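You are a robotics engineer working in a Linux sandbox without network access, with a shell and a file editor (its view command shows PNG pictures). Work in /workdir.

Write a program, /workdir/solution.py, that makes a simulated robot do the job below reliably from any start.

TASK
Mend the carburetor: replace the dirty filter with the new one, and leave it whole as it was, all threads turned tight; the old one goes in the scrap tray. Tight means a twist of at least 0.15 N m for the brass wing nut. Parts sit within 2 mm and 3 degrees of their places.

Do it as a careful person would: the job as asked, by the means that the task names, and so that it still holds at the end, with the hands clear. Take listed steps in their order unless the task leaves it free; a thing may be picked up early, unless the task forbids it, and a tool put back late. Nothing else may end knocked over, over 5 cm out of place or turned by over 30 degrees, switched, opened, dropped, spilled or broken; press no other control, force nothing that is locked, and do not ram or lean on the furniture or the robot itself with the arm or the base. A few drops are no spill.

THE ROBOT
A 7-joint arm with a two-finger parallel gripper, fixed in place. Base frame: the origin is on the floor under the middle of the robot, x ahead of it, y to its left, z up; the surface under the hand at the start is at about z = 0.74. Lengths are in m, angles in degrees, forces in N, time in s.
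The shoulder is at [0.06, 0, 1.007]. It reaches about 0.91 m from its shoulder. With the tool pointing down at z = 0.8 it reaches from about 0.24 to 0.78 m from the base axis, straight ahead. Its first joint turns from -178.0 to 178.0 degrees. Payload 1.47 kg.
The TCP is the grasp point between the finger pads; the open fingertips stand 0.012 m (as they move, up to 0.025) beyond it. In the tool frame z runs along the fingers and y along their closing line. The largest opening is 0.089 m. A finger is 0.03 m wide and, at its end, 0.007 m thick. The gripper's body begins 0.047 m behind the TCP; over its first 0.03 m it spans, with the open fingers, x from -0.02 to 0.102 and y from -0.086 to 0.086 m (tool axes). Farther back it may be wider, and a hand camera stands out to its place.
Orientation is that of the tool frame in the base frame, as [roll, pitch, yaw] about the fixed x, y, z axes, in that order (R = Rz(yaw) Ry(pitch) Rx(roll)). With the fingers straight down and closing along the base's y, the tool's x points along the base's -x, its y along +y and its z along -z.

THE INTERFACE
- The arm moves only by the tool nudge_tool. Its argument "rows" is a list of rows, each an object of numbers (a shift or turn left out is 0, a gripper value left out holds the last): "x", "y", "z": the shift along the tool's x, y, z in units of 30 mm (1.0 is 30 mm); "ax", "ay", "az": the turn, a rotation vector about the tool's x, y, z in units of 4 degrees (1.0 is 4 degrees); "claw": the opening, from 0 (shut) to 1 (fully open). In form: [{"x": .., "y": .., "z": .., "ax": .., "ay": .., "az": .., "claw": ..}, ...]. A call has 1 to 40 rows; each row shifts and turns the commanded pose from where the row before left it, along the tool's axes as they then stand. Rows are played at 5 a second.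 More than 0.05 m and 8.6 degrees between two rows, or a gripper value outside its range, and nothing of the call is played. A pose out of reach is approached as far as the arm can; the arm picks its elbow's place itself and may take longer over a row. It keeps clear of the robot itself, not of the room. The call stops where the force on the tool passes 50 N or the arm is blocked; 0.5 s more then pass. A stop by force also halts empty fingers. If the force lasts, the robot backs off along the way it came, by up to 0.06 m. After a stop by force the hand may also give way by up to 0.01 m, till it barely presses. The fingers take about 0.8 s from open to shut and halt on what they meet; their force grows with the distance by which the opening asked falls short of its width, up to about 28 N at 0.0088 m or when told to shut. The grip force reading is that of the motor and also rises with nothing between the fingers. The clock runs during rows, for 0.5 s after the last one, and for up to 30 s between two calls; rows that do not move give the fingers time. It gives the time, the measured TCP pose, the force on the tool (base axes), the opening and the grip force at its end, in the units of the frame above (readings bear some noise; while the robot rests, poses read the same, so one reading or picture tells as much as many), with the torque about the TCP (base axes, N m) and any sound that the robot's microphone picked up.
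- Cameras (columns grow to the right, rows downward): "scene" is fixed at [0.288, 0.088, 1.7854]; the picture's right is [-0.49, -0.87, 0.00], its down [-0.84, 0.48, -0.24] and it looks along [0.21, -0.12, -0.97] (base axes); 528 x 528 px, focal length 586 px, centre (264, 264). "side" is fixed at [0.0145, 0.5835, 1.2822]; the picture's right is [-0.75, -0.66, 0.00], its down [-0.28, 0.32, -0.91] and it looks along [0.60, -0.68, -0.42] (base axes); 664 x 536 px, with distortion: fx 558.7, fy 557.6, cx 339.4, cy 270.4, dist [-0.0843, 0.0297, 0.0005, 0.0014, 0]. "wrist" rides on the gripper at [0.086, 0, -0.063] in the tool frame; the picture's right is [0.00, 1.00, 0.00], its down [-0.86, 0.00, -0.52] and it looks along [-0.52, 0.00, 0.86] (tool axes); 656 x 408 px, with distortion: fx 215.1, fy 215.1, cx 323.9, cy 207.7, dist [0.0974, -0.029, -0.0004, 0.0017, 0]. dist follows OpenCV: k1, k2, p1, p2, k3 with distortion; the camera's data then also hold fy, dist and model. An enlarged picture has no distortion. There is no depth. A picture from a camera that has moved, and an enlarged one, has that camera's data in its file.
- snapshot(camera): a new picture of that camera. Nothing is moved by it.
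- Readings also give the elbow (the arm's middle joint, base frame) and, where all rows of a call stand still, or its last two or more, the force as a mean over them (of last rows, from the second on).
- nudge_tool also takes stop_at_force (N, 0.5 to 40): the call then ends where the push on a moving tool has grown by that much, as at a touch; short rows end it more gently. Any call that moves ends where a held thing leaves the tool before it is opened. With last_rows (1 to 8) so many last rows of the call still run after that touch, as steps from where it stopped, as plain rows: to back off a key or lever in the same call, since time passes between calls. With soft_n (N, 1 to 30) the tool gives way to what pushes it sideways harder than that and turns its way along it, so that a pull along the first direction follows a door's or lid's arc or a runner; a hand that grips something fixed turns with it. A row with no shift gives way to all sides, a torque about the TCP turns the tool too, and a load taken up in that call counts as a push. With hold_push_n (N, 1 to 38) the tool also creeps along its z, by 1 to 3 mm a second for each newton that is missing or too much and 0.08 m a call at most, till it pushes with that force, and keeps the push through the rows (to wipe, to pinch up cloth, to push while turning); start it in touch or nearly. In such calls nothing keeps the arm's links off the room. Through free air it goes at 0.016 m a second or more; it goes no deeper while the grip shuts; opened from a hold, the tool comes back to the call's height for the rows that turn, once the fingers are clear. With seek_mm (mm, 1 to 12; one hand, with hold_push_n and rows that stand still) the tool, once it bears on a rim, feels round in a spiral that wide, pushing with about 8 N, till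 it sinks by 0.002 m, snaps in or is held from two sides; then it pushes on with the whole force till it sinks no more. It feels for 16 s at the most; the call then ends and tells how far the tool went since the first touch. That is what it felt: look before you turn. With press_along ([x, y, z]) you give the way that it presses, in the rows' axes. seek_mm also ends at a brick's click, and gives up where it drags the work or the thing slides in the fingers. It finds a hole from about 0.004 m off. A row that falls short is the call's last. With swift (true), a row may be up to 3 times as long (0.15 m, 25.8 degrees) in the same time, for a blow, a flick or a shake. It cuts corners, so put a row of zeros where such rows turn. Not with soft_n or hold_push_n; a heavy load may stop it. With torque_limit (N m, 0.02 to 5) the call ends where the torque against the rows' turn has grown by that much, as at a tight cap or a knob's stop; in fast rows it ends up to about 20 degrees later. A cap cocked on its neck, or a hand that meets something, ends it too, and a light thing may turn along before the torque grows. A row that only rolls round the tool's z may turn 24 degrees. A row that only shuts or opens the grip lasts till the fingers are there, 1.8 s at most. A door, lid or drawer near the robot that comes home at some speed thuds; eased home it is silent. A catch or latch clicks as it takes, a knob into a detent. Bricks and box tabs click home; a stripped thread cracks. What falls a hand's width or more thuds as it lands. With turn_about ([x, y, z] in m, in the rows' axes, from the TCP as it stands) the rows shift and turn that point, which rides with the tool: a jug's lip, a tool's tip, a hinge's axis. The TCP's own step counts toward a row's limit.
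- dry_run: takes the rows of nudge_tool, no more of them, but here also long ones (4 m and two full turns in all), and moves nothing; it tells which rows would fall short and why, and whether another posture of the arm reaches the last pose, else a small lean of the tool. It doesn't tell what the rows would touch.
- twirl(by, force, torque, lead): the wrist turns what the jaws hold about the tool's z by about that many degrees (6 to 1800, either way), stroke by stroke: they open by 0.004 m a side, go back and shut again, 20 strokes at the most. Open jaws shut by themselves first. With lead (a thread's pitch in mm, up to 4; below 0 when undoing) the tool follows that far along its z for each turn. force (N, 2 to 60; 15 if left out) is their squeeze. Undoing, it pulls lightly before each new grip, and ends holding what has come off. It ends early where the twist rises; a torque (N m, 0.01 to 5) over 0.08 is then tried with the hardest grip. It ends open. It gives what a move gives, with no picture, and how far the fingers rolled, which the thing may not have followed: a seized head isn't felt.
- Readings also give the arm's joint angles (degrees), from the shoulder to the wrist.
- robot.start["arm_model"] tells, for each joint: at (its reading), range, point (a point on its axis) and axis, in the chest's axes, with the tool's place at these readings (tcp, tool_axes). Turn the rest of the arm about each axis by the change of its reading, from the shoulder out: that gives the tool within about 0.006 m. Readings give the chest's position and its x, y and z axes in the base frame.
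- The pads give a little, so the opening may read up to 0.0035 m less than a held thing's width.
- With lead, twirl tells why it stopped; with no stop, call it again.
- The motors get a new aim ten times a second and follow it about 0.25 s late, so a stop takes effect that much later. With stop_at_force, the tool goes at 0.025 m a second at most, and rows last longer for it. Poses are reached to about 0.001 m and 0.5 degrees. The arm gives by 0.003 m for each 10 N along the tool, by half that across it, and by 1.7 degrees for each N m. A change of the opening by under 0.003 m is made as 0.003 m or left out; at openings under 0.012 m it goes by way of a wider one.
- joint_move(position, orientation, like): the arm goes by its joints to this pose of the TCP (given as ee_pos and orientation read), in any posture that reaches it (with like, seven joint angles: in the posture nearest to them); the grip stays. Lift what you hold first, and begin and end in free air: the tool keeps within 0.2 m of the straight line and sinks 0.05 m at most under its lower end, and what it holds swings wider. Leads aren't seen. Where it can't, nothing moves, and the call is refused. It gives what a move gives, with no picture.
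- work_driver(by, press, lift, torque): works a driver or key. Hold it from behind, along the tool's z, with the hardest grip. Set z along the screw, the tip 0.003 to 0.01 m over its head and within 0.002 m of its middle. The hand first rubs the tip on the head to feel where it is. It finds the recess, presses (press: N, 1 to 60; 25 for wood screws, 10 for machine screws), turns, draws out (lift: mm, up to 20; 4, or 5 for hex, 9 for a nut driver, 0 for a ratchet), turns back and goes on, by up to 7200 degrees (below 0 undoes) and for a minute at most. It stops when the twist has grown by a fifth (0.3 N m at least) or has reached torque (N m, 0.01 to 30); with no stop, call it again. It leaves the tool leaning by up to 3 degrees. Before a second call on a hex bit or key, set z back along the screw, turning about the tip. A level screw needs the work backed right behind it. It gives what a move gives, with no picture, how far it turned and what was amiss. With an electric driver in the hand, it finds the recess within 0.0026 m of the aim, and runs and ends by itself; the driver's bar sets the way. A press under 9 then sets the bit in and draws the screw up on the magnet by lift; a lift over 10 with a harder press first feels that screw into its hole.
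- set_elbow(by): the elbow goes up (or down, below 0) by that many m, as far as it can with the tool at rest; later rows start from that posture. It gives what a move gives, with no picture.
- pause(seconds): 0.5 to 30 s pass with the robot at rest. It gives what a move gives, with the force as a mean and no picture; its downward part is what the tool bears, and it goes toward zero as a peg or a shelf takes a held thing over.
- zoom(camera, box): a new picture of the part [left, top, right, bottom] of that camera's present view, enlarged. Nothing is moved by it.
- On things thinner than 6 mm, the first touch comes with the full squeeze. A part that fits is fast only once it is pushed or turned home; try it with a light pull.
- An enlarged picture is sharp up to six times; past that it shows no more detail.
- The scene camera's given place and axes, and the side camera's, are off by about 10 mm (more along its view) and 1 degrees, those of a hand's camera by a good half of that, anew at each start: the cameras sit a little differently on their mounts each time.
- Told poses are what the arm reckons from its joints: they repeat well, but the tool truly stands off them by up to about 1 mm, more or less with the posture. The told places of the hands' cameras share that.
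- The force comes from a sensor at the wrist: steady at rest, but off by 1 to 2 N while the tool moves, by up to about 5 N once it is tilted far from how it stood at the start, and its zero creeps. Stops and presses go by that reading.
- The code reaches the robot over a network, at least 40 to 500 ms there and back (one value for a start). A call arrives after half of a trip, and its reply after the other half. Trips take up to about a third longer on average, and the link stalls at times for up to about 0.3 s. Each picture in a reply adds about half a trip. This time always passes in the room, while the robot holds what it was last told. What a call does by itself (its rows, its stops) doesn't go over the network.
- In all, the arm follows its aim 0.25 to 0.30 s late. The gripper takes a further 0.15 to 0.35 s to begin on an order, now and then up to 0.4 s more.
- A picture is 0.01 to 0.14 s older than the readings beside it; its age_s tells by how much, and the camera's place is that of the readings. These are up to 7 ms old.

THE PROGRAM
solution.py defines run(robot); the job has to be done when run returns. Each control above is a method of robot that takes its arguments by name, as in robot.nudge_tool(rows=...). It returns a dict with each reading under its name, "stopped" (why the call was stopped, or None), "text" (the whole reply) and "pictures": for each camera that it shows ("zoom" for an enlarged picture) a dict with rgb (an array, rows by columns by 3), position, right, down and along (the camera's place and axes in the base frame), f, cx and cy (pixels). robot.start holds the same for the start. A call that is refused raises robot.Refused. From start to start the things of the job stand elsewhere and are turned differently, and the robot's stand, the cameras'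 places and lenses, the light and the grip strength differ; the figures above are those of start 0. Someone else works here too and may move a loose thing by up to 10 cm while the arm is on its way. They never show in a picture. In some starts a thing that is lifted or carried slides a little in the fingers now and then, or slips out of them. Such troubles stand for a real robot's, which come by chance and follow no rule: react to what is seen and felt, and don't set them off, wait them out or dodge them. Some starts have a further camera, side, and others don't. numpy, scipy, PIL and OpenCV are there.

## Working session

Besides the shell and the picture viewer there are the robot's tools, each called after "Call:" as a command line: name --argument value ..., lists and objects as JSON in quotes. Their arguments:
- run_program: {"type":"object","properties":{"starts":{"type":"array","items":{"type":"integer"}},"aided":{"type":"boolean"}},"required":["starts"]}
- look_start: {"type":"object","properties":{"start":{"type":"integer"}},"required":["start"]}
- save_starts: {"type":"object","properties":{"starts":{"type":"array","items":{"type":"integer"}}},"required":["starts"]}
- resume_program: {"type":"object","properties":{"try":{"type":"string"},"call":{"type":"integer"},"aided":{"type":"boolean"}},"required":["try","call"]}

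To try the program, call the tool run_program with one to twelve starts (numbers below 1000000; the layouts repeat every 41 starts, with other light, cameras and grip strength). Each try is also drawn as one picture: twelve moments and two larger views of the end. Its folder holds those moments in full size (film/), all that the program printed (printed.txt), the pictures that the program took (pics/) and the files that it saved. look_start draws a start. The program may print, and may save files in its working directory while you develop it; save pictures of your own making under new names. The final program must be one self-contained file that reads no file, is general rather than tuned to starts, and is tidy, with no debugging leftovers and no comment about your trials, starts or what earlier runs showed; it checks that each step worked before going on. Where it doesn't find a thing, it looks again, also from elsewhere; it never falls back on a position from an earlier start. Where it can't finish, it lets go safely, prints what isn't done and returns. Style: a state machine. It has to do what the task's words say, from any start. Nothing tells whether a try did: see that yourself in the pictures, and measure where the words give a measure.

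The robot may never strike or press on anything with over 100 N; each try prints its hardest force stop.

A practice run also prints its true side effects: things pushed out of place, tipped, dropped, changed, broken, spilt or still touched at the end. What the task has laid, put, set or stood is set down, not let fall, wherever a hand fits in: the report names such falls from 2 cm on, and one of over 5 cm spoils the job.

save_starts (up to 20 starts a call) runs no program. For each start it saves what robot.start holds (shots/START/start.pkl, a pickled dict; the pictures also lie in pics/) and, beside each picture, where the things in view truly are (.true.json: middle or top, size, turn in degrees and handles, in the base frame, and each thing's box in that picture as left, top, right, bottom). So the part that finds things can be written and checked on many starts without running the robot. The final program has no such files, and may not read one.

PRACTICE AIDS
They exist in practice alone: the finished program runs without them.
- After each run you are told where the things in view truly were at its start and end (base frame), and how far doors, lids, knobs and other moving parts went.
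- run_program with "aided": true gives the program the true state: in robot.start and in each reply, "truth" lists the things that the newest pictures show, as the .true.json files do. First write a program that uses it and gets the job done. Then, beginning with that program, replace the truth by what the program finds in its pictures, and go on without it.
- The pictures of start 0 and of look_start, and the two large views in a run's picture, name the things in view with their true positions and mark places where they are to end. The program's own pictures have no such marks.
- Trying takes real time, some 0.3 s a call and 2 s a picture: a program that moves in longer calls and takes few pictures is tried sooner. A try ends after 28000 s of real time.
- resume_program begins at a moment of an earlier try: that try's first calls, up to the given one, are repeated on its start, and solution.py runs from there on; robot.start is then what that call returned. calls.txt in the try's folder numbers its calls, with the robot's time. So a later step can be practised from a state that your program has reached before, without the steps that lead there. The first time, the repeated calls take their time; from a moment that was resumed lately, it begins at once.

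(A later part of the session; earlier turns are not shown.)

```bash
cd /workdir && ls && wc -l src/* && cat build.sh && cat src/00_head.py src/10_geometry.py
```

```text
build.sh
debug.py
dev.py
ed.py
exp.py
exp2.py
expo.py
fl.sh
hook29.py
hookdrop.py
hookres.py
joints.txt
lib.py
log.txt
montage.py
mounts.pkl
pics
resume.json
runs
shots
solution.py
src
src_backup_a
start0
t1.py
t10.py
t11.py
t12.py
t13.py
t14.py
t15.py
t16.py
t17.py
t2.py
t3.py
t4.py
t5.py
t6.py
t7.py
t8.py
t9.py
view
vm.py
   22 src/00_head.py
   90 src/10_geometry.py
  121 src/20_shapes.py
  155 src/25_hand.py
  315 src/30_view.py
  165 src/35_bench.py
  157 src/40_arm.py
  366 src/45_handler.py
  308 src/50_job.py
 1699 total
#!/bin/sh
cd /workdir; cat src/*.py "$@" > solution.py; python3 -c "import solution"
"""Replace the air filter of a carburetor with one arm and its wrist camera.

A state machine takes the wing nut, the cover and the dirty filter off, puts the
new filter in and builds the air cleaner up again. Parts are located by fitting
their outlines to pictures, on the bench as well as in the hand.
Lengths are in metres, angles in degrees and forces in newtons.
"""
import copy
from collections import Counter, namedtuple
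from functools import lru_cache
from itertools import product

import cv2
import numpy as np
from scipy.optimize import least_squares
from scipy.spatial.transform import Rotation

UP = np.array([0.0, 0.0, 1.0])


class Setback(Exception):
    """A step did not work; it may be tried again after a new look."""


# ------------------------------------------------------------------ geometry

def unit(v):
    v = np.asarray(v, float)
    return v / np.maximum(np.linalg.norm(v, axis=-1, keepdims=True), 1e-12)


def flat(v):
    return np.asarray(v, float) * [1, 1, 0]


def at_height(point, z):
    return np.array([point[0], point[1], z], float)


def level(angle):
    """The horizontal unit vector at this bearing."""
    return np.array([np.cos(np.radians(angle)), np.sin(np.radians(angle)), 0.0])


def bearing(v):
    return float(np.degrees(np.arctan2(v[1], v[0])))


def wrap(angle, period=360):
    return (angle + period / 2) % period - period / 2


def turn(axis, angle):
    return Rotation.from_rotvec(unit(axis) * np.radians(angle)).as_matrix()


def angle_between(a, b):
    return float(np.degrees(np.arccos(np.clip(unit(a) @ unit(b), -1, 1))))


def swing(a, b):
    """The shortest rotation that takes direction a to direction b."""
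    axis = np.cross(a, b)
    return turn(axis, angle_between(a, b)) if np.linalg.norm(axis) > 1e-9 else np.eye(3)


OVER = turn([1, 0, 0], 180)


class Pose:
    def __init__(self, p=(0, 0, 0), R=None):
        self.p = np.array(p, float)
        self.R = np.eye(3) if R is None else np.array(R, float)

    def __matmul__(self, other):
        return Pose(self.apply(other.p), self.R @ other.R)

    def apply(self, points):
        return np.asarray(points) @ self.R.T + self.p

    def inverse(self):
        return Pose(-self.R.T @ self.p, self.R.T)

    def shifted(self, by):
        return Pose(self.p + by, self.R)

    def twisted(self, twist):
        """Shifted and turned about its own origin by six numbers in outer axes."""
        return Pose(self.p + twist[:3], Rotation.from_rotvec(twist[3:]).as_matrix() @ self.R)

    def near(self, other, distance, angle):
        return (np.linalg.norm(self.p - other.p) < distance
                and np.degrees(Rotation.from_matrix(self.R.T @ other.R).magnitude()) < angle)

    def edge_on(self, eye):
        return abs(self.axis @ unit(eye - self.p)) < 0.3

    @property
    def steep(self):
        return 35 < self.tilt < 145

    @property
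    def axis(self):
        return self.R[:, 2]

    @property
    def tilt(self):
        return angle_between(self.axis, UP)


def at_level(pose, other):
    return Pose(at_height(pose.p, other.p[2]), pose.R)
```

```bash
cd /workdir && cat src/40_arm.py src/45_handler.py
```

```text
# ----------------------------------------------------------------------- arm

def row_between(before, after):
    step = before.inverse() @ after
    numbers = [*step.p / 0.03, *Rotation.from_matrix(step.R).as_rotvec(degrees=True) / 4]
    return {key: float(n) for key, n in zip(("x", "y", "z", "ax", "ay", "az"), numbers) if abs(n) > 1e-6}


def line(start, target, step, turn_step=8):
    """Poses on the straight way to `target`, rolling the way that the last joint allows."""
    relative = start.R.T @ target.R
    lean = Rotation.from_matrix(swing(UP, relative[:, 2])).as_rotvec()
    roll = bearing((Rotation.from_rotvec(-lean).as_matrix() @ relative)[:, 0])
    if abs(roll) > 10:
        wrist = wrist_angle(start) + wrap(azimuth(target.p) - azimuth(start.p))
        roll = wrap(wrist + roll) - wrist
    count = np.ceil(max(np.linalg.norm(target.p - start.p) / step, 1e-9,
                        np.hypot(np.degrees(np.linalg.norm(lean)), roll) / turn_step))
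    return [Pose(start.p + t * (target.p - start.p),
                 start.R @ Rotation.from_rotvec(t * lean).as_matrix() @ turn(UP, t * roll))
            for t in np.arange(1, count + 1) / count]


class Arm:
    """Cartesian moves, the gripper and the wrist camera. `aim` is the commanded pose."""

    def __init__(self, robot):
        self.robot, self.still = robot, False
        self.rest()
        self.aim = self.pose
        self.mount, self.tint = Pose(), 0.0
        self.lens = View(robot.snapshot(camera="wrist")["pictures"]["wrist"])
        self.eye = self.pose.inverse() @ self.lens.told

    def note(self, reading, still=False):
        self.still = still
        turned = Rotation.from_euler("xyz", reading["orientation"], degrees=True)
        self.pose = Pose(reading["ee_pos"], turned.as_matrix())
        self.width = reading["width"]
        self.joints = np.array(reading["joint angles"])
        self.force = np.array(reading["contact_force"])
        self.torque = np.array(reading["wrist_torque"])

    def rest(self):
        """Let the arm come to a standstill after a move."""
        if not self.still:
            self.note(self.robot.pause(seconds=0.5), still=True)

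    def jump(self, target, like):
        angles = Rotation.from_matrix(target.R).as_euler("xyz", degrees=True)
        self.note(self.robot.joint_move(position=target.p.tolist(), orientation=angles.tolist(),
                                        like=[float(angle) for angle in like]))
        self.aim = target if self.pose.near(target, 0.003, 1.5) else self.pose

    def unwind(self):
        """Go to a plain posture, high up, with the last joint in the middle of its range."""
        self.jump(hand_down([0.45, 0, 1.15], 0), [0, 0, 0, 90, 0, 90, 0])

    def square_up(self):
        """The elbow drifts sideways as the wrist rolls; in free air, bring it back by steps."""
        for _ in range(4):
            if abs(self.joints[2]) < 25 or lean_of(self.aim) > 35:
                break
            plain = self.joints * [0, 1, 0, 1, 0, 1, 0]
            plain[[0, 6]] = azimuth(self.aim.p), wrist_angle(self.aim)
            self.jump(self.aim, self.joints + (plain - self.joints) * min(1, 40 / abs(self.joints[2])))

    def play(self, rows, **options):
        """Play rows; true if a touch or a twist that was asked for ended them."""
        reading = self.robot.nudge_tool(rows=rows, **options)
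        self.note(reading)
        stopped = reading["stopped"]
        if "out of reach" in reading["text"] or (stopped and "asked" not in stopped):
            self.aim = self.pose
            raise Setback((stopped or "a pose is out of reach").split(";")[0])
        return bool(stopped)

    def follow(self, poses, **options):
        """Go through the poses; true if the stop that `options` ask for came first."""
        for first in range(0, len(poses), 40):
            way = [self.aim] + poses[first:first + 40]
            if self.play([row_between(*pair) or {"x": 0.0} for pair in zip(way, way[1:])], **options):
                self.aim = self.pose
                if "stop_at_force" in options:
                    along = unit(way[-1].p - way[0].p)
                    self.aim = Pose(way[0].p + along * (along @ (self.pose.p - way[0].p)), way[0].R)
                return True
            self.aim = way[-1] if self.pose.near(way[-1], 0.004, 2.5) else self.pose
        return False

    def move(self, target, step=0.03):
        for _ in range(3):
            if self.aim.near(target, 1e-5, 0.01):
                return
            self.follow(line(self.aim, target, step))
        if not self.aim.near(target, 1e-5, 0.01):
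            raise Setback("the arm does not get to its aim")

    def feel(self, shift, force, step=0.002):
        """Shift the tool slowly; true if it met that force on the way."""
        return self.follow(line(self.aim, self.aim.shifted(shift), step), stop_at_force=force)

    def screw(self, axis, angle, step, pitch=0.0, **options):
        """Turn the tool anticlockwise about the upright line through `axis`, rising with `pitch`."""
        pivot, poses = Pose(flat(axis)), []
        for part in np.linspace(0, angle, int(np.ceil(abs(angle) / step)) + 1)[1:]:
            poses.append(pivot @ Pose(UP * pitch * part / 360, turn(UP, part)) @ pivot.inverse() @ self.aim)
        return self.follow(poses, **options)

    def roll(self, angle):
        """Turn the tool briskly about its own axis, anticlockwise as seen from above."""
        count = int(np.ceil(abs(angle) / 24))
        self.aim = self.aim @ Pose(R=turn(UP, -angle))
        self.play([{"az": -angle / count / 4}] * count)

    def can_follow(self, targets):
        way = [self.aim]
        for target in targets:
            way += line(way[-1], target, 0.15, 25)
        rows = [row_between(*pair) or {"x": 0.0} for pair in zip(way, way[1:])]
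        return len(rows) <= 40 and "would fall short" not in self.robot.dry_run(rows=rows)

    def settle(self):
        """In free air, take out what the arm stands off its aim."""
        target = self.aim
        for _ in range(3):
            self.rest()
            if self.pose.near(target, 0.0005, 0.25):
                break
            twist = Rotation.from_matrix(self.pose.R @ target.R.T).as_rotvec()
            self.aim = target.twisted(0.6 * np.concatenate([self.pose.p - target.p, twist]))
            self.move(target)

    def open(self, width):
        self.play([{"claw": float(np.clip(width / FULL_OPENING, 0, 1))}])

    def vantage(self, point, height, heading):
        """The tool pose from which the camera looks straight down on `point`."""
        R = hand_down(point, heading).R
        R = swing(R @ self.eye.axis, -UP) @ R
        return within_reach(Pose(point + UP * height - R @ self.eye.p, R))

    def look(self, point=None, radius=None):
        """A picture from the wrist: all of it, or enlarged to `radius` round `point`."""
        self.rest()
        if point is None:
            picture = self.robot.snapshot(camera="wrist")["pictures"]["wrist"]
        else:
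            lens = self.lens
            local = (self.pose @ self.eye @ self.mount).inverse().apply(point)
            half = np.clip(lens.focal[1] * radius / local[2] / lens.size[1], 0.085, 0.5) * lens.size
            middle = np.clip(local[:2] / local[2] * lens.focal + lens.centre, half, lens.size - half)
            box = [int(round(v)) for v in (*(middle - half), *(middle + half))]
            picture = self.robot.zoom(camera="wrist", box=box)["pictures"]["zoom"]
        return View(picture, self.mount, [(self.pose, *box) for box in finger_boxes(self.width)], self.tint)


# ------------------------------------------------------------------ handling

class Handler:
    """Finds, picks and puts parts.

    `grip` is the held part's pose in the tool frame; in a `makeshift` grip it is only a guess.
    """

    HOVER = 0.06

    def __init__(self, arm, bench):
        self.arm, self.bench = arm, bench
        self.held, self.grip, self.makeshift = None, None, False
        self.lost_at, self.misses = bench.seat.p, 0
        self.failed_grips = []

    # Moving about

    def raised(self, tool):
        """The pose, lifted until the hand and what it holds can pass over the carburetor."""
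        points = list(hand_points(round(self.arm.width, 3)))
        if self.held:
            points.append(self.grip.apply(self.held.corners))
        lowest = tool.apply(np.vstack(points))[:, 2].min()
        return within_reach(tool.shifted(UP * max(0, self.bench.seat.p[2] + 0.047 - lowest)))

    def route(self, target):
        start = self.arm.aim
        if start.near(at_level(target, start), 0.02, 12):
            return [target]
        way = [self.raised(start)]
        way += [self.raised(plumbed(end)) for end in (start, target) if lean_of(end) > 35]
        return way + [self.raised(target), target]

    def travel(self, target):
        *above, target = self.route(target)
        for pose in above:
            self.arm.move(pose)
            self.arm.square_up()
        self.arm.move(target, 0.02 if target.p[2] < self.arm.aim.p[2] - 0.005 else 0.03)

    def best(self, options, hover, skip=None):
        """Of the grips, the cheapest one that the hand can get to with room to spare."""
        ranked = []
        for option in options:
            tool, above = option.tool, hover(option.tool)
            wrist = wrist_angle(tool)
            if in_reach(tool) and in_reach(above) and abs(wrist) < 155 and lean_of(tool) < 76:
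                effort = (abs(wrist) + abs(wrist - wrist_angle(self.arm.aim))) / 500
                ranked.append((option.cost + effort + lean_of(tool) / 60, option, above))
        ranked.sort(key=lambda entry: entry[0])
        chosen, least = None, np.inf
        for cost, option, above in ranked:
            if cost > least:
                break
            way = [option.tool, above] + line(above, self.raised(above), 0.04)
            gap = min(self.bench.clearance(pose, option.opening, skip) for pose in way)
            cost += 50 * max(0, 0.025 - gap)
            if gap > 0.006 and cost < least and (lean_of(above) < 35 or self.arm.can_follow(self.route(above))):
                chosen, least = option, cost
        if chosen is None:
            raise Setback("there is no room for the hand")
        return chosen

    # Finding

    def close_up(self, part, pose):
        """Bring the camera near the part, with a clear line of sight."""
        point = pose.p
        if part is not NUT and pose.steep:
            facing = unit(flat(pose.axis)) * np.sign(pose.axis @ flat(point - self.bench.seat.p))
            spot = point + 0.15 * facing - 0.03 * level(azimuth(point))
            return self.travel(self.arm.vantage(spot, 0.3, azimuth(spot)))
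        for height in np.arange(0.08 if part is NUT else 0.12, 0.3, 0.04):
            for side in np.roll([0, -60, 60, -120, 120], -self.misses):
                tool = within_reach(hand_down(point + UP * height, azimuth(point) + side))
                sight = np.linspace(point + UP * 0.015, tool.apply(self.arm.eye.p), 30)
                way = [tool] + line(tool, self.raised(tool), 0.04)
                if (self.bench.distance(sight, part).min() > 0.003
                        and min(self.bench.clearance(step, self.arm.width) for step in way) > 0.015):
                    return self.travel(tool)
        return self.travel(self.arm.vantage(point, 0.4, azimuth(point)))

    def sight(self, part, guess):
        """The part's pose, if a picture from here shows it about where it is guessed."""
        if part is NUT:
            return self.sight_nut(self.arm.look(guess.apply(NUT.MIDDLE), 0.032), guess)
        view = self.arm.look(guess.p, 0.095)
        fits = [search(part, [(guess @ Pose(R=side)).shifted(UP * dz) for dz in (0, -0.006, 0.006)],
                       view, 0.02, 0.002, [0.006] * 3 + [0.1, 0.1, 0]) for side in part.sides]
        pose, support = max(fits, key=lambda found: found[1])
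        return pose if support > SURE and self.credible(part, pose, view) else None

    def credible(self, part, pose, view):
        return shows_colour(part, pose, view) and not self.bench.inside_carburetor(pose)

    def sight_nut(self, view, guess):
        """One picture may fit several poses; those in which the nut would stay are preferred."""
        bench = self.bench
        groups, patch = [([guess], 0.08, 0.05)], np.zeros(view.size[::-1], bool)
        if np.linalg.norm(guess.p - bench.seat.p) < 0.04:
            groups.append(([Pose(bench.seat.p + UP * height, turn(UP, yaw)) for yaw in range(0, 180, 4)
                            for height in np.linspace(NUT_SEAT, STUD_TOP, 4)], 0.08, 0.05))
        spots = brass_spots(view, np.linalg.norm(guess.p - view.camera.p))
        if spots:
            centre, patch = max(spots, key=lambda spot: spot[1].sum())
            stable, leaning = nut_poses(view, centre, patch, bench.hit(view.camera.p, view.ray(centre), NUT)[2])
            groups += [(stable, 0.05, 0.05), (leaning, 0, 0.2)]
        best, most = None, 0
        for guesses, bonus, lean in groups:
            pose, support = search(NUT, guesses, view, 0.0015, 0.0005, [0.003] * 3 + [lean, lean, 0.1], keep=4)
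            if support > SURE and (support > 0.5 or overlap(pose, view, patch) > 0.4) and support + bonus > most:
                best, most = bench.supported(pose, view.camera.p), support + bonus
        return best

    def leads(self, part, spot):
        """Likely poses of the part round `spot`, from a picture taken high above it."""
        bench = self.bench
        if part is NUT:
            view = self.arm.look(spot, 0.22)
            points = [bench.hit(view.camera.p, view.ray(centre), NUT)
                      for centre, _ in brass_spots(view, view.camera.p[2] - bench.height)]
            points = [p for p in points if bench.in_bounds(p) and not any(
                other.distance(pose.inverse().apply(p)) < 0.002 and p[2] < pose.p[2] - 0.003
                for other, pose in bench.parts.items() if other in (NEW, DIRTY))]
            yield from map(Pose, sorted(points, key=lambda p: np.linalg.norm(p - spot))[:3])
            return
        ground, top = at_height(spot, bench.height), bench.seat.p + UP * FILTER_SEAT * (part is not COVER)
        leans = [turn(level(a), tilt) for tilt in (14, 26, 37, 47, 57, 68, 79, 90)
                 for a in np.linspace(0, 360, 8 + tilt // 5, False)]

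        def free(points):
            return bench.in_bounds(points) & (bench.distance(points, part) > 0.004)

        def found(view, guesses, reach, allowed=None, keep=5):
            pose, support = search(part, guesses, view, reach, 0.005, [0.015] * 3 + [0.2, 0.2, 0], allowed, keep)
            return [pose] if support > SURE and self.credible(part, pose, view) else []

        wide, near = self.arm.look(), self.arm.look(bench.seat.p - UP * 0.08, 0.17)
        yield from found(wide, [part.resting(side, ground + UP * 0.002) for side in part.sides], 0.4, free)
        yield from found(near, [Pose(top + UP * dz, R) for dz in (0, 0.012, 0.024) for R in part.sides + leans[:23]], 0.06)
        yield from found(near, bench.propped(part, near.camera.p), 0.01, keep=20)
        leaning = [part.resting(R @ side, ground) for R in leans for side in part.sides]
        yield from found(wide, [pose for pose in leaning if part is not COVER or not pose.edge_on(wide.camera.p)],
                         0.2, free)

    def locate(self, part):
        """Find the part: close to where it was last, else from places all round the job."""
        bench, aim = self.bench, self.arm.aim
        last = bench.parts.get(part)
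        pose = None
        if last:
            above = np.linalg.norm(flat(aim.p - last.p)) < 0.07 and 0.03 < aim.p[2] - last.p[2] < 0.15
            if not above or lean_of(aim) > 25 or last.steep:
                self.close_up(part, last)
            pose = self.sight(part, last)
        bench.parts[part] = pose or self.hunt(part, last.p if last else self.lost_at)
        return bench.parts[part]

    def hunt(self, part, first):
        bench = self.bench
        bench.parts.pop(part, None)
        first = at_height(first, bench.height)
        ahead = azimuth(bench.seat.p)
        around = [at_height(bench.seat.p, bench.height) + radius * level(ahead + angle)
                  for radius, angle in ((0.22, 180), (0.25, 100), (0.25, -100), (0.12, 40), (0.12, -40))]
        for spot in [first] + sorted(around, key=lambda p: np.linalg.norm(p - first)):
            self.travel(self.arm.vantage(spot, 0.42, azimuth(spot)))
            self.arm.open(FULL_OPENING)
            for lead in self.leads(part, spot):
                self.close_up(part, lead)
                pose = self.sight(part, lead)
                self.misses = 0 if pose else self.misses + 1
                if pose:
                    return pose
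        raise Setback(f"the {part.name} is nowhere to be seen")

    # Taking and putting

    def empty(self):
        self.arm.rest()
        return self.arm.width < (0.0015 if self.makeshift else 0.005)

    def holds_well(self):
        """Whether the held part can be fitted from this grip."""
        return not self.makeshift and (self.held is not NUT or (lean_of(self.grip) < 8 and self.arm.width < 0.02))

    def line_of_sight(self):
        """The way from the camera to the held nut, in the tool frame. Along it a picture tells little."""
        return unit(self.grip.apply(NUT.MIDDLE) - (self.arm.eye @ self.arm.mount).p)

    def gauge_nut(self, point, heading):
        """Feel how far the held nut stands out of the fingers by touching down on `point`."""
        gap, ray = self.lower(point, heading, 0, 0.012), self.line_of_sight()
        self.grip = self.grip.shifted(ray * gap / ray[2])
        self.arm.move(self.arm.aim.shifted(UP * 0.032))

    def measure_grip(self):
        """See where the held part sits in the fingers now; a poor picture changes nothing."""
        part, arm = self.held, self.arm
        if self.empty():
            raise Setback(f"the {part.name} is not in the hand")
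        if self.makeshift:
            return
        expected = arm.pose @ self.grip
        if part is NUT:
            view = arm.look(expected.apply(NUT.MIDDLE) + arm.pose.axis * 0.002, 0.024)
            guesses = [Pose(expected.p + arm.pose.axis * slide, turn(arm.pose.axis, spin) @ expected.R)
                       for slide in (0, 0.004, 0.008) for spin in range(-15, 16, 5)]
            pose, support = search(part, guesses, view, 0.006, 0.0005, [0.002] * 3 + [0.05, 0.05, 0.1],
                                   lambda points: np.abs(arm.pose.inverse().apply(points)[:, 1]) < 0.0015, 8)
        else:
            view = arm.look(expected.p, 0.085) if part is COVER else arm.look()
            guesses = [expected.shifted(arm.pose.axis * slide) for slide in np.arange(-0.009, 0.025, 0.003)]
            pose, support = search(part, guesses, view, 0.012, 0.0012, [0.004] * 3 + [0.05, 0.05, 0])
        if support < SURE:
            return
        grip = arm.pose.inverse() @ pose
        if part is NUT:
            moved, ray = grip.p - self.grip.p, self.line_of_sight()
            if np.linalg.norm(np.cross(moved, ray)) < 0.0012:
                grip = grip.shifted(-ray * (moved @ ray))
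        self.grip = Pose(grip.p, swing(grip.axis, -UP) @ grip.R) if lean_of(grip) < 2 else grip

    def hover_over(self, part):
        """Choose a grip and bring the open hand in front of it, looking again until the two agree."""
        arm, bench = self.arm, self.bench
        pose, fresh = bench.parts.get(part) or self.locate(part), False

        def at_hand(option):
            return fresh and arm.aim.near(backed(option.tool, self.HOVER), 0.01, 17)

        def rated(option):
            failures = sum(option.tool.near(tool, 0.012, 20) for tool in self.failed_grips)
            return option._replace(cost=option.cost - 0.7 * at_hand(option) + 2 * failures)

        for _ in range(5):
            if pose.tilt < (8 if part is NUT else 2.5):
                pose = Pose(pose.p, swing(pose.axis, UP) @ pose.R)
            grips = nut_grips(pose) if part is NUT else ring_grips(part, pose)
            if part is not NUT and pose.tilt > 20:
                grips = [*grips, *rim_grips(part, pose)]
            grip = self.best(map(rated, grips), lambda tool: backed(tool, self.HOVER), part)
            if at_hand(grip):
                return grip
            arm.open(grip.opening)
            self.travel(backed(grip.tool, self.HOVER))
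            if part is not NUT and pose.edge_on(arm.aim.apply(arm.eye.p)):
                return grip
            pose, fresh = self.sight(part, pose), True
            if pose is None:
                self.failed_grips.append(grip.tool)
                pose, fresh = self.hunt(part, grip.tool.p), False
            bench.parts[part] = pose
        raise Setback(f"the {part.name} does not stay where it was seen")

    def pick(self, part):
        arm, bench = self.arm, self.bench
        grip = self.hover_over(part)
        if part is NUT and bench.nut_on_stud():
            raise Setback("the wing nut is on its stud")
        self.failed_grips.append(grip.tool)
        if abs(arm.width - grip.opening) > 0.003:
            arm.open(grip.opening)
        arm.move(backed(grip.tool, self.HOVER))
        arm.settle()
        to_floor = part is NUT and bench.parts[NUT].tilt > 20
        touched = arm.feel(grip.tool.axis * (self.HOVER - 0.008), 5, 0.004)
        touched = touched or arm.feel(grip.tool.axis * (0.008 + 0.003 * to_floor), 3, 0.001)
        if touched:
            if (grip.tool.p - arm.pose.p) @ grip.tool.axis > 0.004:
                raise Setback(f"the fingers met something on the way to the {part.name}")
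            arm.move(backed(arm.aim, 0.0008))
        arm.open(0)
        if not grip.rough and abs(arm.width - grip.width) > 0.006:
            raise Setback(f"the fingers missed the {part.name}")
        self.take(part, grip.rough)
        self.failed_grips.clear()

    def take(self, part, rough=None):
        """Count the part as held and lift it clear."""
        arm, bench = self.arm, self.bench
        pose = bench.parts.pop(part)
        self.held, self.grip, self.makeshift = part, rough or arm.pose.inverse() @ pose, bool(rough)
        self.measure_grip()
        start, shifts = arm.aim, [UP * 0.03]
        covered = 0.085 + np.abs(part.corners[:, 0]).max() - bench.off_axis(pose.p)
        if rough or part is NUT:
            shifts = [-start.axis * (0.03 if lean_of(start) < 5 else self.HOVER)]
        elif covered > 0 and pose.p[2] < bench.seat.p[2] - 0.06:
            shifts = [UP * 0.005, unit(flat(pose.p - bench.seat.p)) * covered] + shifts
        for shift in shifts:
            if arm.feel(shift, 18, 0.004):
                arm.feel(start.p - arm.aim.p, 8)
                self.release()
                raise Setback(f"the {part.name} is stuck")

    def holding_at(self, point, heading, slack=0):
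        """The tool pose that stands the held part on `point`, upright within `slack` degrees."""
        R = hand_down(point, heading).R
        axis = R @ self.grip.axis
        about = np.cross(axis if lean_of(self.grip) < 150 else R[:, 0], UP)
        R = turn(about, max(0, angle_between(axis, UP) - slack)) @ R
        return self.held.resting(R @ self.grip.R, point) @ self.grip.inverse()

    def choose_stance(self, points, rise):
        """Where, with which heading and how nearly upright the held part can be put."""
        askew = lean_of(self.grip)
        slacks = (0,) if askew < 10 else (0, 10, 20, 30, 45, 60, 90) if askew < 135 else (140,)
        stances = {}
        for rank, point in enumerate(points):
            for heading in range(0, 360, 15):
                for slack in slacks:
                    cost = 0.1 * rank + slack / 20 + (slack > 30) * 3
                    option = Grip(self.holding_at(point, heading, slack), self.arm.width + 0.02, None, cost)
                    stances[option] = point, heading, slack
        return stances[self.best(stances, lambda tool: tool.shifted(UP * rise))]

    def lower(self, point, heading, slack, rise):
        """Bring the held part down on `point` until it touches; how far above it that is."""
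        arm = self.arm
        self.travel(self.holding_at(point + UP * rise, heading, slack))
        if lean_of(arm.aim) < 35:
            arm.settle()
            self.measure_grip()
            arm.move(self.holding_at(point + UP * rise, heading, slack))
            arm.settle()
        touched = rise > 0.012 and arm.feel(UP * (0.012 - rise), 4, 0.004)
        if not (touched or arm.feel(UP * (-0.05 if self.makeshift else -0.022), 3, 0.001)):
            raise Setback(f"the {self.held.name} meets nothing where it is to stand")
        return (arm.pose @ self.grip).apply(self.held.corners)[:, 2].min() - point[2]

    def release(self):
        arm = self.arm
        if self.held:
            self.bench.parts[self.held] = arm.pose @ self.grip
        self.held = None
        arm.open(arm.width + 0.016)
        arm.feel(-arm.aim.axis * 0.025, 15, 0.005)
        arm.move(within_reach(arm.aim.shifted(UP * 0.04)))

    def park(self):
        """Stand the held part on a free place of the bench."""
        spots = self.bench.spots(self.held)
        if not len(spots):
            raise Setback("there is no free place on the bench")
        choice = spots[:1] if lean_of(self.grip) < 10 else spots[:60:10]
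        point, heading, slack = self.choose_stance(choice, self.HOVER)
        if self.lower(point, heading, slack, self.HOVER) > 0.012 and not self.makeshift:
            self.bench.rule_out(point)
            raise Setback("something lies on the place that was chosen")
        self.release()

    def recover(self):
        """After a setback: note what is still held and draw the hand back."""
        arm = self.arm
        if self.empty() and self.held:
            self.held, self.lost_at = None, (arm.pose @ self.grip).p
        if self.held:
            arm.feel(UP * 0.02, 18, 0.004)
        else:
            self.release()
        arm.rest()
        arm.aim = arm.pose
```

```bash
cd /workdir && cat src/50_job.py
```

```text
# ------------------------------------------------------------- state machine

class Job:
    """Each state is a method that returns the name of the next one."""

    STEPS = {"find_carburetor": "finding the carburetor",
             "map_bench": "finding the tray and the new filter",
             "unscrew": "undoing the wing nut",
             "park_nut": "putting the wing nut aside",
             "park_cover": "taking the cover off",
             "scrap_dirty": "putting the dirty filter in the scrap tray",
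             "fit_filter": "fitting the new filter",
             "fit_cover": "putting the cover back",
             "start_nut": "starting the wing nut on its stud",
             "tighten": "tightening the wing nut",
             "inspect": "the final check"}
    VISITS = 10
    TIGHT = 0.25

    def __init__(self, robot):
        self.robot, self.arm = robot, Arm(robot)
        self.bench = self.hands = None
        self.visits = Counter()
        self.set_down = set()
        self.twist = 0.0

    def run(self):
        state, trouble = "find_carburetor", "it did not hold"
        while state:
            self.visits[state] += 1
            if self.visits[state] > self.VISITS:
                return self.give_up(state, trouble)
            try:
                state = getattr(self, state)()
            except (Setback, self.robot.Refused) as setback:
                trouble = str(setback)
                print(f"While {self.STEPS[state]}: {trouble}")
                self.attempt(self.hands.recover if self.hands else self.arm.unwind)
        self.attempt(self.withdraw)
        print(f"Done: the new filter is in and the wing nut is tight ({self.twist:.2f} N m).")

    def attempt(self, action):
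        try:
            action()
        except (Setback, self.robot.Refused) as setback:
            print(f"Also: {setback}")

    def withdraw(self):
        self.arm.move(self.hands.raised(self.arm.aim))
        self.hands.travel(hand_down(at_height(0.45 * level(azimuth(self.arm.aim.p)), 1.1), azimuth(self.arm.aim.p)))

    def give_up(self, state, trouble):
        if self.hands:
            for _ in range(3):
                if self.hands.held:
                    self.attempt(self.hands.park)
            self.attempt(self.withdraw)
        steps = list(self.STEPS)
        print(f"Stopped: {trouble}. Not done:", "; ".join(self.STEPS[s] for s in steps[steps.index(state):]))

    # Getting to know the place

    def find_carburetor(self):
        """Find the air cleaner, calibrate the camera on it and feel how high it is."""
        arm = self.arm
        arm.unwind()
        arm.mount, arm.tint = Pose(), 0.0
        arm.open(FULL_OPENING)
        side = (0, -35, 35)[(self.visits["find_carburetor"] - 1) % 3]
        spot = at_height(0.52 * level(side), 0.74)
        arm.move(arm.vantage(spot, 0.54, side))
        view = arm.look()
        height, width = view.rgb.shape[:2]
        arm.tint = view.tint = np.median(view.hue()[height // 4:height * 3 // 5, width // 5:-width // 5], (0, 1))
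        guesses = [Pose(spot + UP * (COVER_ABOVE_BENCH + dz)) for dz in (0, -0.015, 0.015)]
        rough, support = search(CLEANER, guesses, view, 0.5, 0.004, [0.01] * 3 + [0] * 3)
        if support < 0.25:
            raise Setback("the air cleaner is not in the picture")
        arm.move(arm.vantage(rough.p, 0.32, azimuth(rough.p)))
        rough, support = search(CLEANER, [rough.shifted(UP * dz) for dz in (0, -0.01, 0.01, -0.02, 0.02)],
                                arm.look(rough.p, 0.12), 0.03, 0.003, [0.01] * 3 + [0] * 3)
        if support < SURE:
            raise Setback("what was seen is not the air cleaner")

        views, ahead = [], azimuth(rough.p)
        for above, side, inward, sideways in ((0.115, 0, 0.03, 0.04), (0.115, -60, 0.02, -0.04), (0.115, -135, 0, 0),
                                              (0.075, -90, 0, 0), (0.075, 0, 0, 0), (0.075, 90, 0, 0), (0.115, 135, 0, 0)):
            point = rough.p + UP * above - inward * level(ahead) + sideways * level(ahead + 90)
            arm.move(within_reach(hand_down(point, ahead + side)))
            views.append(arm.look(rough.p, 0.095))
        arm.mount, seat = calibrate(views, rough)

        arm.move(hand_down(seat.p + UP * 0.09 - 0.05 * level(ahead), ahead + 90))
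        arm.open(0)
        if arm.feel(UP * -0.048, 4, 0.004) or not arm.feel(UP * -0.035, 3, 0.001):
            raise Setback("the cover is not at the height at which it was seen")
        error = UP * (arm.pose.p[2] - tip_reach(0) - seat.p[2])
        arm.mount = arm.mount.shifted((arm.pose @ arm.eye).R.T @ error)
        arm.move(arm.aim.shifted(UP * 0.08))
        self.bench = Bench(seat.shifted(error))
        self.hands = Handler(arm, self.bench)
        return "map_bench"

    def map_bench(self):
        arm, bench = self.arm, self.bench
        ahead = azimuth(bench.seat.p) + (0, -30, 30)[(self.visits["map_bench"] - 1) % 3]
        spot = at_height(bench.seat.p - 0.14 * level(ahead), bench.height)
        self.hands.travel(arm.vantage(spot, 0.56, azimuth(spot)))
        arm.open(FULL_OPENING)
        view = arm.look()
        bench.chart(view)
        if not bench.find_tray(view):
            raise Setback("the scrap tray is not in the picture")
        pose, support = search(NEW, [NEW.resting(np.eye(3), spot)], view, 0.6, 0.004, [0.005] * 3 + [0] * 3)
        bench.parts[NEW] = pose if support > SURE else self.hands.hunt(NEW, spot)
        return "unscrew"

    # The thread

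    def grip_on_stud(self, first, last):
        """Take the nut on the stud with the hand turned between these sides; false if it is not there."""
        arm, bench = self.arm, self.bench
        nut = self.hands.locate(NUT)
        if not bench.nut_on_stud():
            return False
        ahead, middle = azimuth(bench.seat.p), (first + last) / 2
        heading = ahead + middle + wrap(bearing(nut.R[:, 0]) - ahead - middle, 180)
        tool = hand_down(at_height(bench.seat.p, self.gripping_height(nut.p[2])), heading)
        arm.open(0.05)
        self.hands.travel(tool.shifted(UP * 0.035))
        arm.settle()
        if arm.feel(UP * -0.035, 5, 0.004):
            raise Setback("the fingers met something on the way to the wing nut")
        self.shut_on_nut()
        return True

    def gripping_height(self, base):
        return max(base, self.bench.seat.p[2] + NUT_SEAT) + 0.0015 + tip_reach(0.0127)

    def shut_on_nut(self):
        self.arm.settle()
        self.arm.open(0)
        if not 0.009 < self.arm.width < 0.019:
            raise Setback("the fingers missed the wing nut")

    def regrip(self, angle, base):
        """Let go, roll back by half a turn and take the nut again, whose base is at this height."""
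        arm, seat = self.arm, self.bench.seat
        arm.open(0.05)
        arm.roll(angle)
        arm.move(hand_down(at_height(seat.p, self.gripping_height(base)), bearing(arm.aim.R[:, 0])))
        self.shut_on_nut()

    def thread_holds(self):
        """Pull lightly; if the nut comes along it is left lifted."""
        start = self.arm.aim
        held = self.arm.feel(UP * 0.004, 4, 0.001)
        if held:
            self.arm.move(start)
        return held

    def unscrew(self):
        arm, bench = self.arm, self.bench
        if self.hands.held or not self.grip_on_stud(-110, 70):
            return "park_nut"
        base = max(bench.parts[NUT].p[2], bench.seat.p[2] + NUT_SEAT)
        arm.screw(bench.seat.p, 30, 3)
        for _ in range(30):
            angle = 110 + wrist_angle(arm.aim)
            arm.screw(bench.seat.p, angle, 8, PITCH)
            base += PITCH * angle / 360
            if base > bench.seat.p[2] + NUT_SEAT + 0.003 and not self.thread_holds():
                bench.parts[NUT] = arm.pose @ Pose(UP * (tip_reach(0.0127) + 0.0015), OVER)
                self.hands.take(NUT)
                return "park_nut"
            self.regrip(-180, min(base, bench.seat.p[2] + STUD_TOP))
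        raise Setback("the wing nut does not come off")

    def start_nut(self):
        arm, bench, hands = self.arm, self.bench, self.hands
        if self.in_place(NUT, bench.nut_on_stud):
            return "tighten"
        ahead = azimuth(bench.seat.p)
        hands.gauge_nut(bench.seat.p - 0.05 * level(ahead), ahead + 140)
        if abs(hands.lower(bench.seat.p + UP * (STUD_TOP - 0.0015), ahead + 140, 0, 0.01)) > 0.003:
            raise Setback("the wing nut does not meet the stud")
        arm.move(arm.aim.shifted(UP * -0.001))
        axis = (arm.aim @ hands.grip).p
        if arm.screw(axis, -250, 6, PITCH, torque_limit=0.1):
            arm.screw(axis, 60, 6, PITCH)
            raise Setback("the wing nut binds on the stud")
        arm.move(arm.aim.shifted(UP * 0.0007))
        if not self.thread_holds():
            raise Setback("the thread has not caught")
        hands.release()
        return "tighten"

    def tighten(self):
        arm, bench = self.arm, self.bench
        if not self.grip_on_stud(-70, 110):
            return "start_nut"
        base = bench.parts[NUT].p[2]
        for _ in range(30):
            angle, idle = wrist_angle(arm.aim) - 110, arm.torque[2]
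            slow = base < bench.seat.p[2] + NUT_SEAT + 0.002
            if arm.screw(bench.seat.p, angle, 4 if slow else 8, PITCH * (not slow), torque_limit=0.08):
                break
            base += PITCH * angle / 360
            self.regrip(180, base)
        else:
            raise Setback("the wing nut does not get tight")
        for _ in range(30):
            step = 2 if arm.torque[2] - idle < 0.12 else 1
            arm.screw(bench.seat.p, -step, step)
            self.twist = arm.torque[2] - idle
            if self.twist > self.TIGHT:
                break
        self.hands.release()
        if self.twist <= self.TIGHT:
            return "tighten"
        self.hands.locate(NUT)
        if not bench.sits(NUT, NUT_SEAT, 0.0025, 0.002, 4):
            print("The wing nut is tight but not down on the cover.")
            return "unscrew"
        return "inspect"

    # Moving the parts

    def in_place(self, part, test):
        """Look whether the part is as `test` wants it; if not, have it well in the hand."""
        hands = self.hands
        for _ in range(5):
            if hands.held is part and hands.holds_well():
                return False
            if hands.held:
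                hands.park()
            hands.locate(part)
            if test():
                return True
            hands.pick(part)
        raise Setback(f"the {part.name} cannot be stood upright")

    def park_nut(self):
        bench = self.bench
        if self.in_place(NUT, lambda: bench.nut_on_stud() or bench.stands_free(NUT)):
            return "unscrew" if bench.nut_on_stud() else "park_cover"
        self.hands.park()
        return "park_nut"

    def park_cover(self):
        if self.in_place(COVER, lambda: self.bench.stands_free(COVER)):
            return "scrap_dirty"
        self.hands.park()
        return "park_cover"

    def scrap_dirty(self):
        arm, bench, hands = self.arm, self.bench, self.hands
        if self.in_place(DIRTY, lambda: DIRTY in self.set_down and bench.lies_in_tray(DIRTY)):
            return "fit_filter"
        self.set_down.discard(DIRTY)
        for _ in range(3):
            tray = bench.tray
            point, heading, slack = hands.choose_stance([tray.p + UP * TRAY_FLOOR], hands.HOVER)
            hands.travel(hands.holding_at(point + UP * 0.11, heading, slack))
            bench.find_tray(arm.look())
            if np.linalg.norm(bench.tray.p - tray.p) < 0.01:
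                break
        if hands.lower(point, heading, slack, hands.HOVER) > 0.012:
            raise Setback("the dirty filter does not go into the tray")
        hands.release()
        self.set_down.add(DIRTY)
        return "scrap_dirty"

    def seat(self, point, rise, play):
        """Lower the held part home on the carburetor, feeling round for its seat."""
        arm, hands = self.arm, self.hands
        _, heading, _ = hands.choose_stance([point], rise)
        for offset in [np.zeros(3)] + [0.0012 * level(a) for a in (0, 180, 90, 270)]:
            if hands.lower(point + offset, heading, 0, rise) < play:
                return hands.release()
        raise Setback(f"the {hands.held.name} does not go home")

    def fit_filter(self):
        if self.in_place(NEW, lambda: self.bench.sits(NEW, FILTER_SEAT, 0.0025)):
            return "fit_cover"
        self.seat(self.bench.seat.p + UP * (FILTER_SEAT - 0.045), 0.035, 0.003)
        return "fit_filter"

    def fit_cover(self):
        if self.in_place(COVER, lambda: self.bench.sits(COVER, 0, 0.002)):
            return "start_nut"
        self.seat(self.bench.seat.p + UP * -0.007, 0.04, 0.002)
        return "fit_cover"

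    def inspect(self):
        bench = self.bench
        self.hands.close_up(DIRTY, bench.tray)
        bench.find_tray(self.arm.look())
        self.hands.locate(DIRTY)
        if not bench.lies_in_tray(DIRTY):
            return "scrap_dirty"
        return None


def run(robot):
    Job(robot).run()
```

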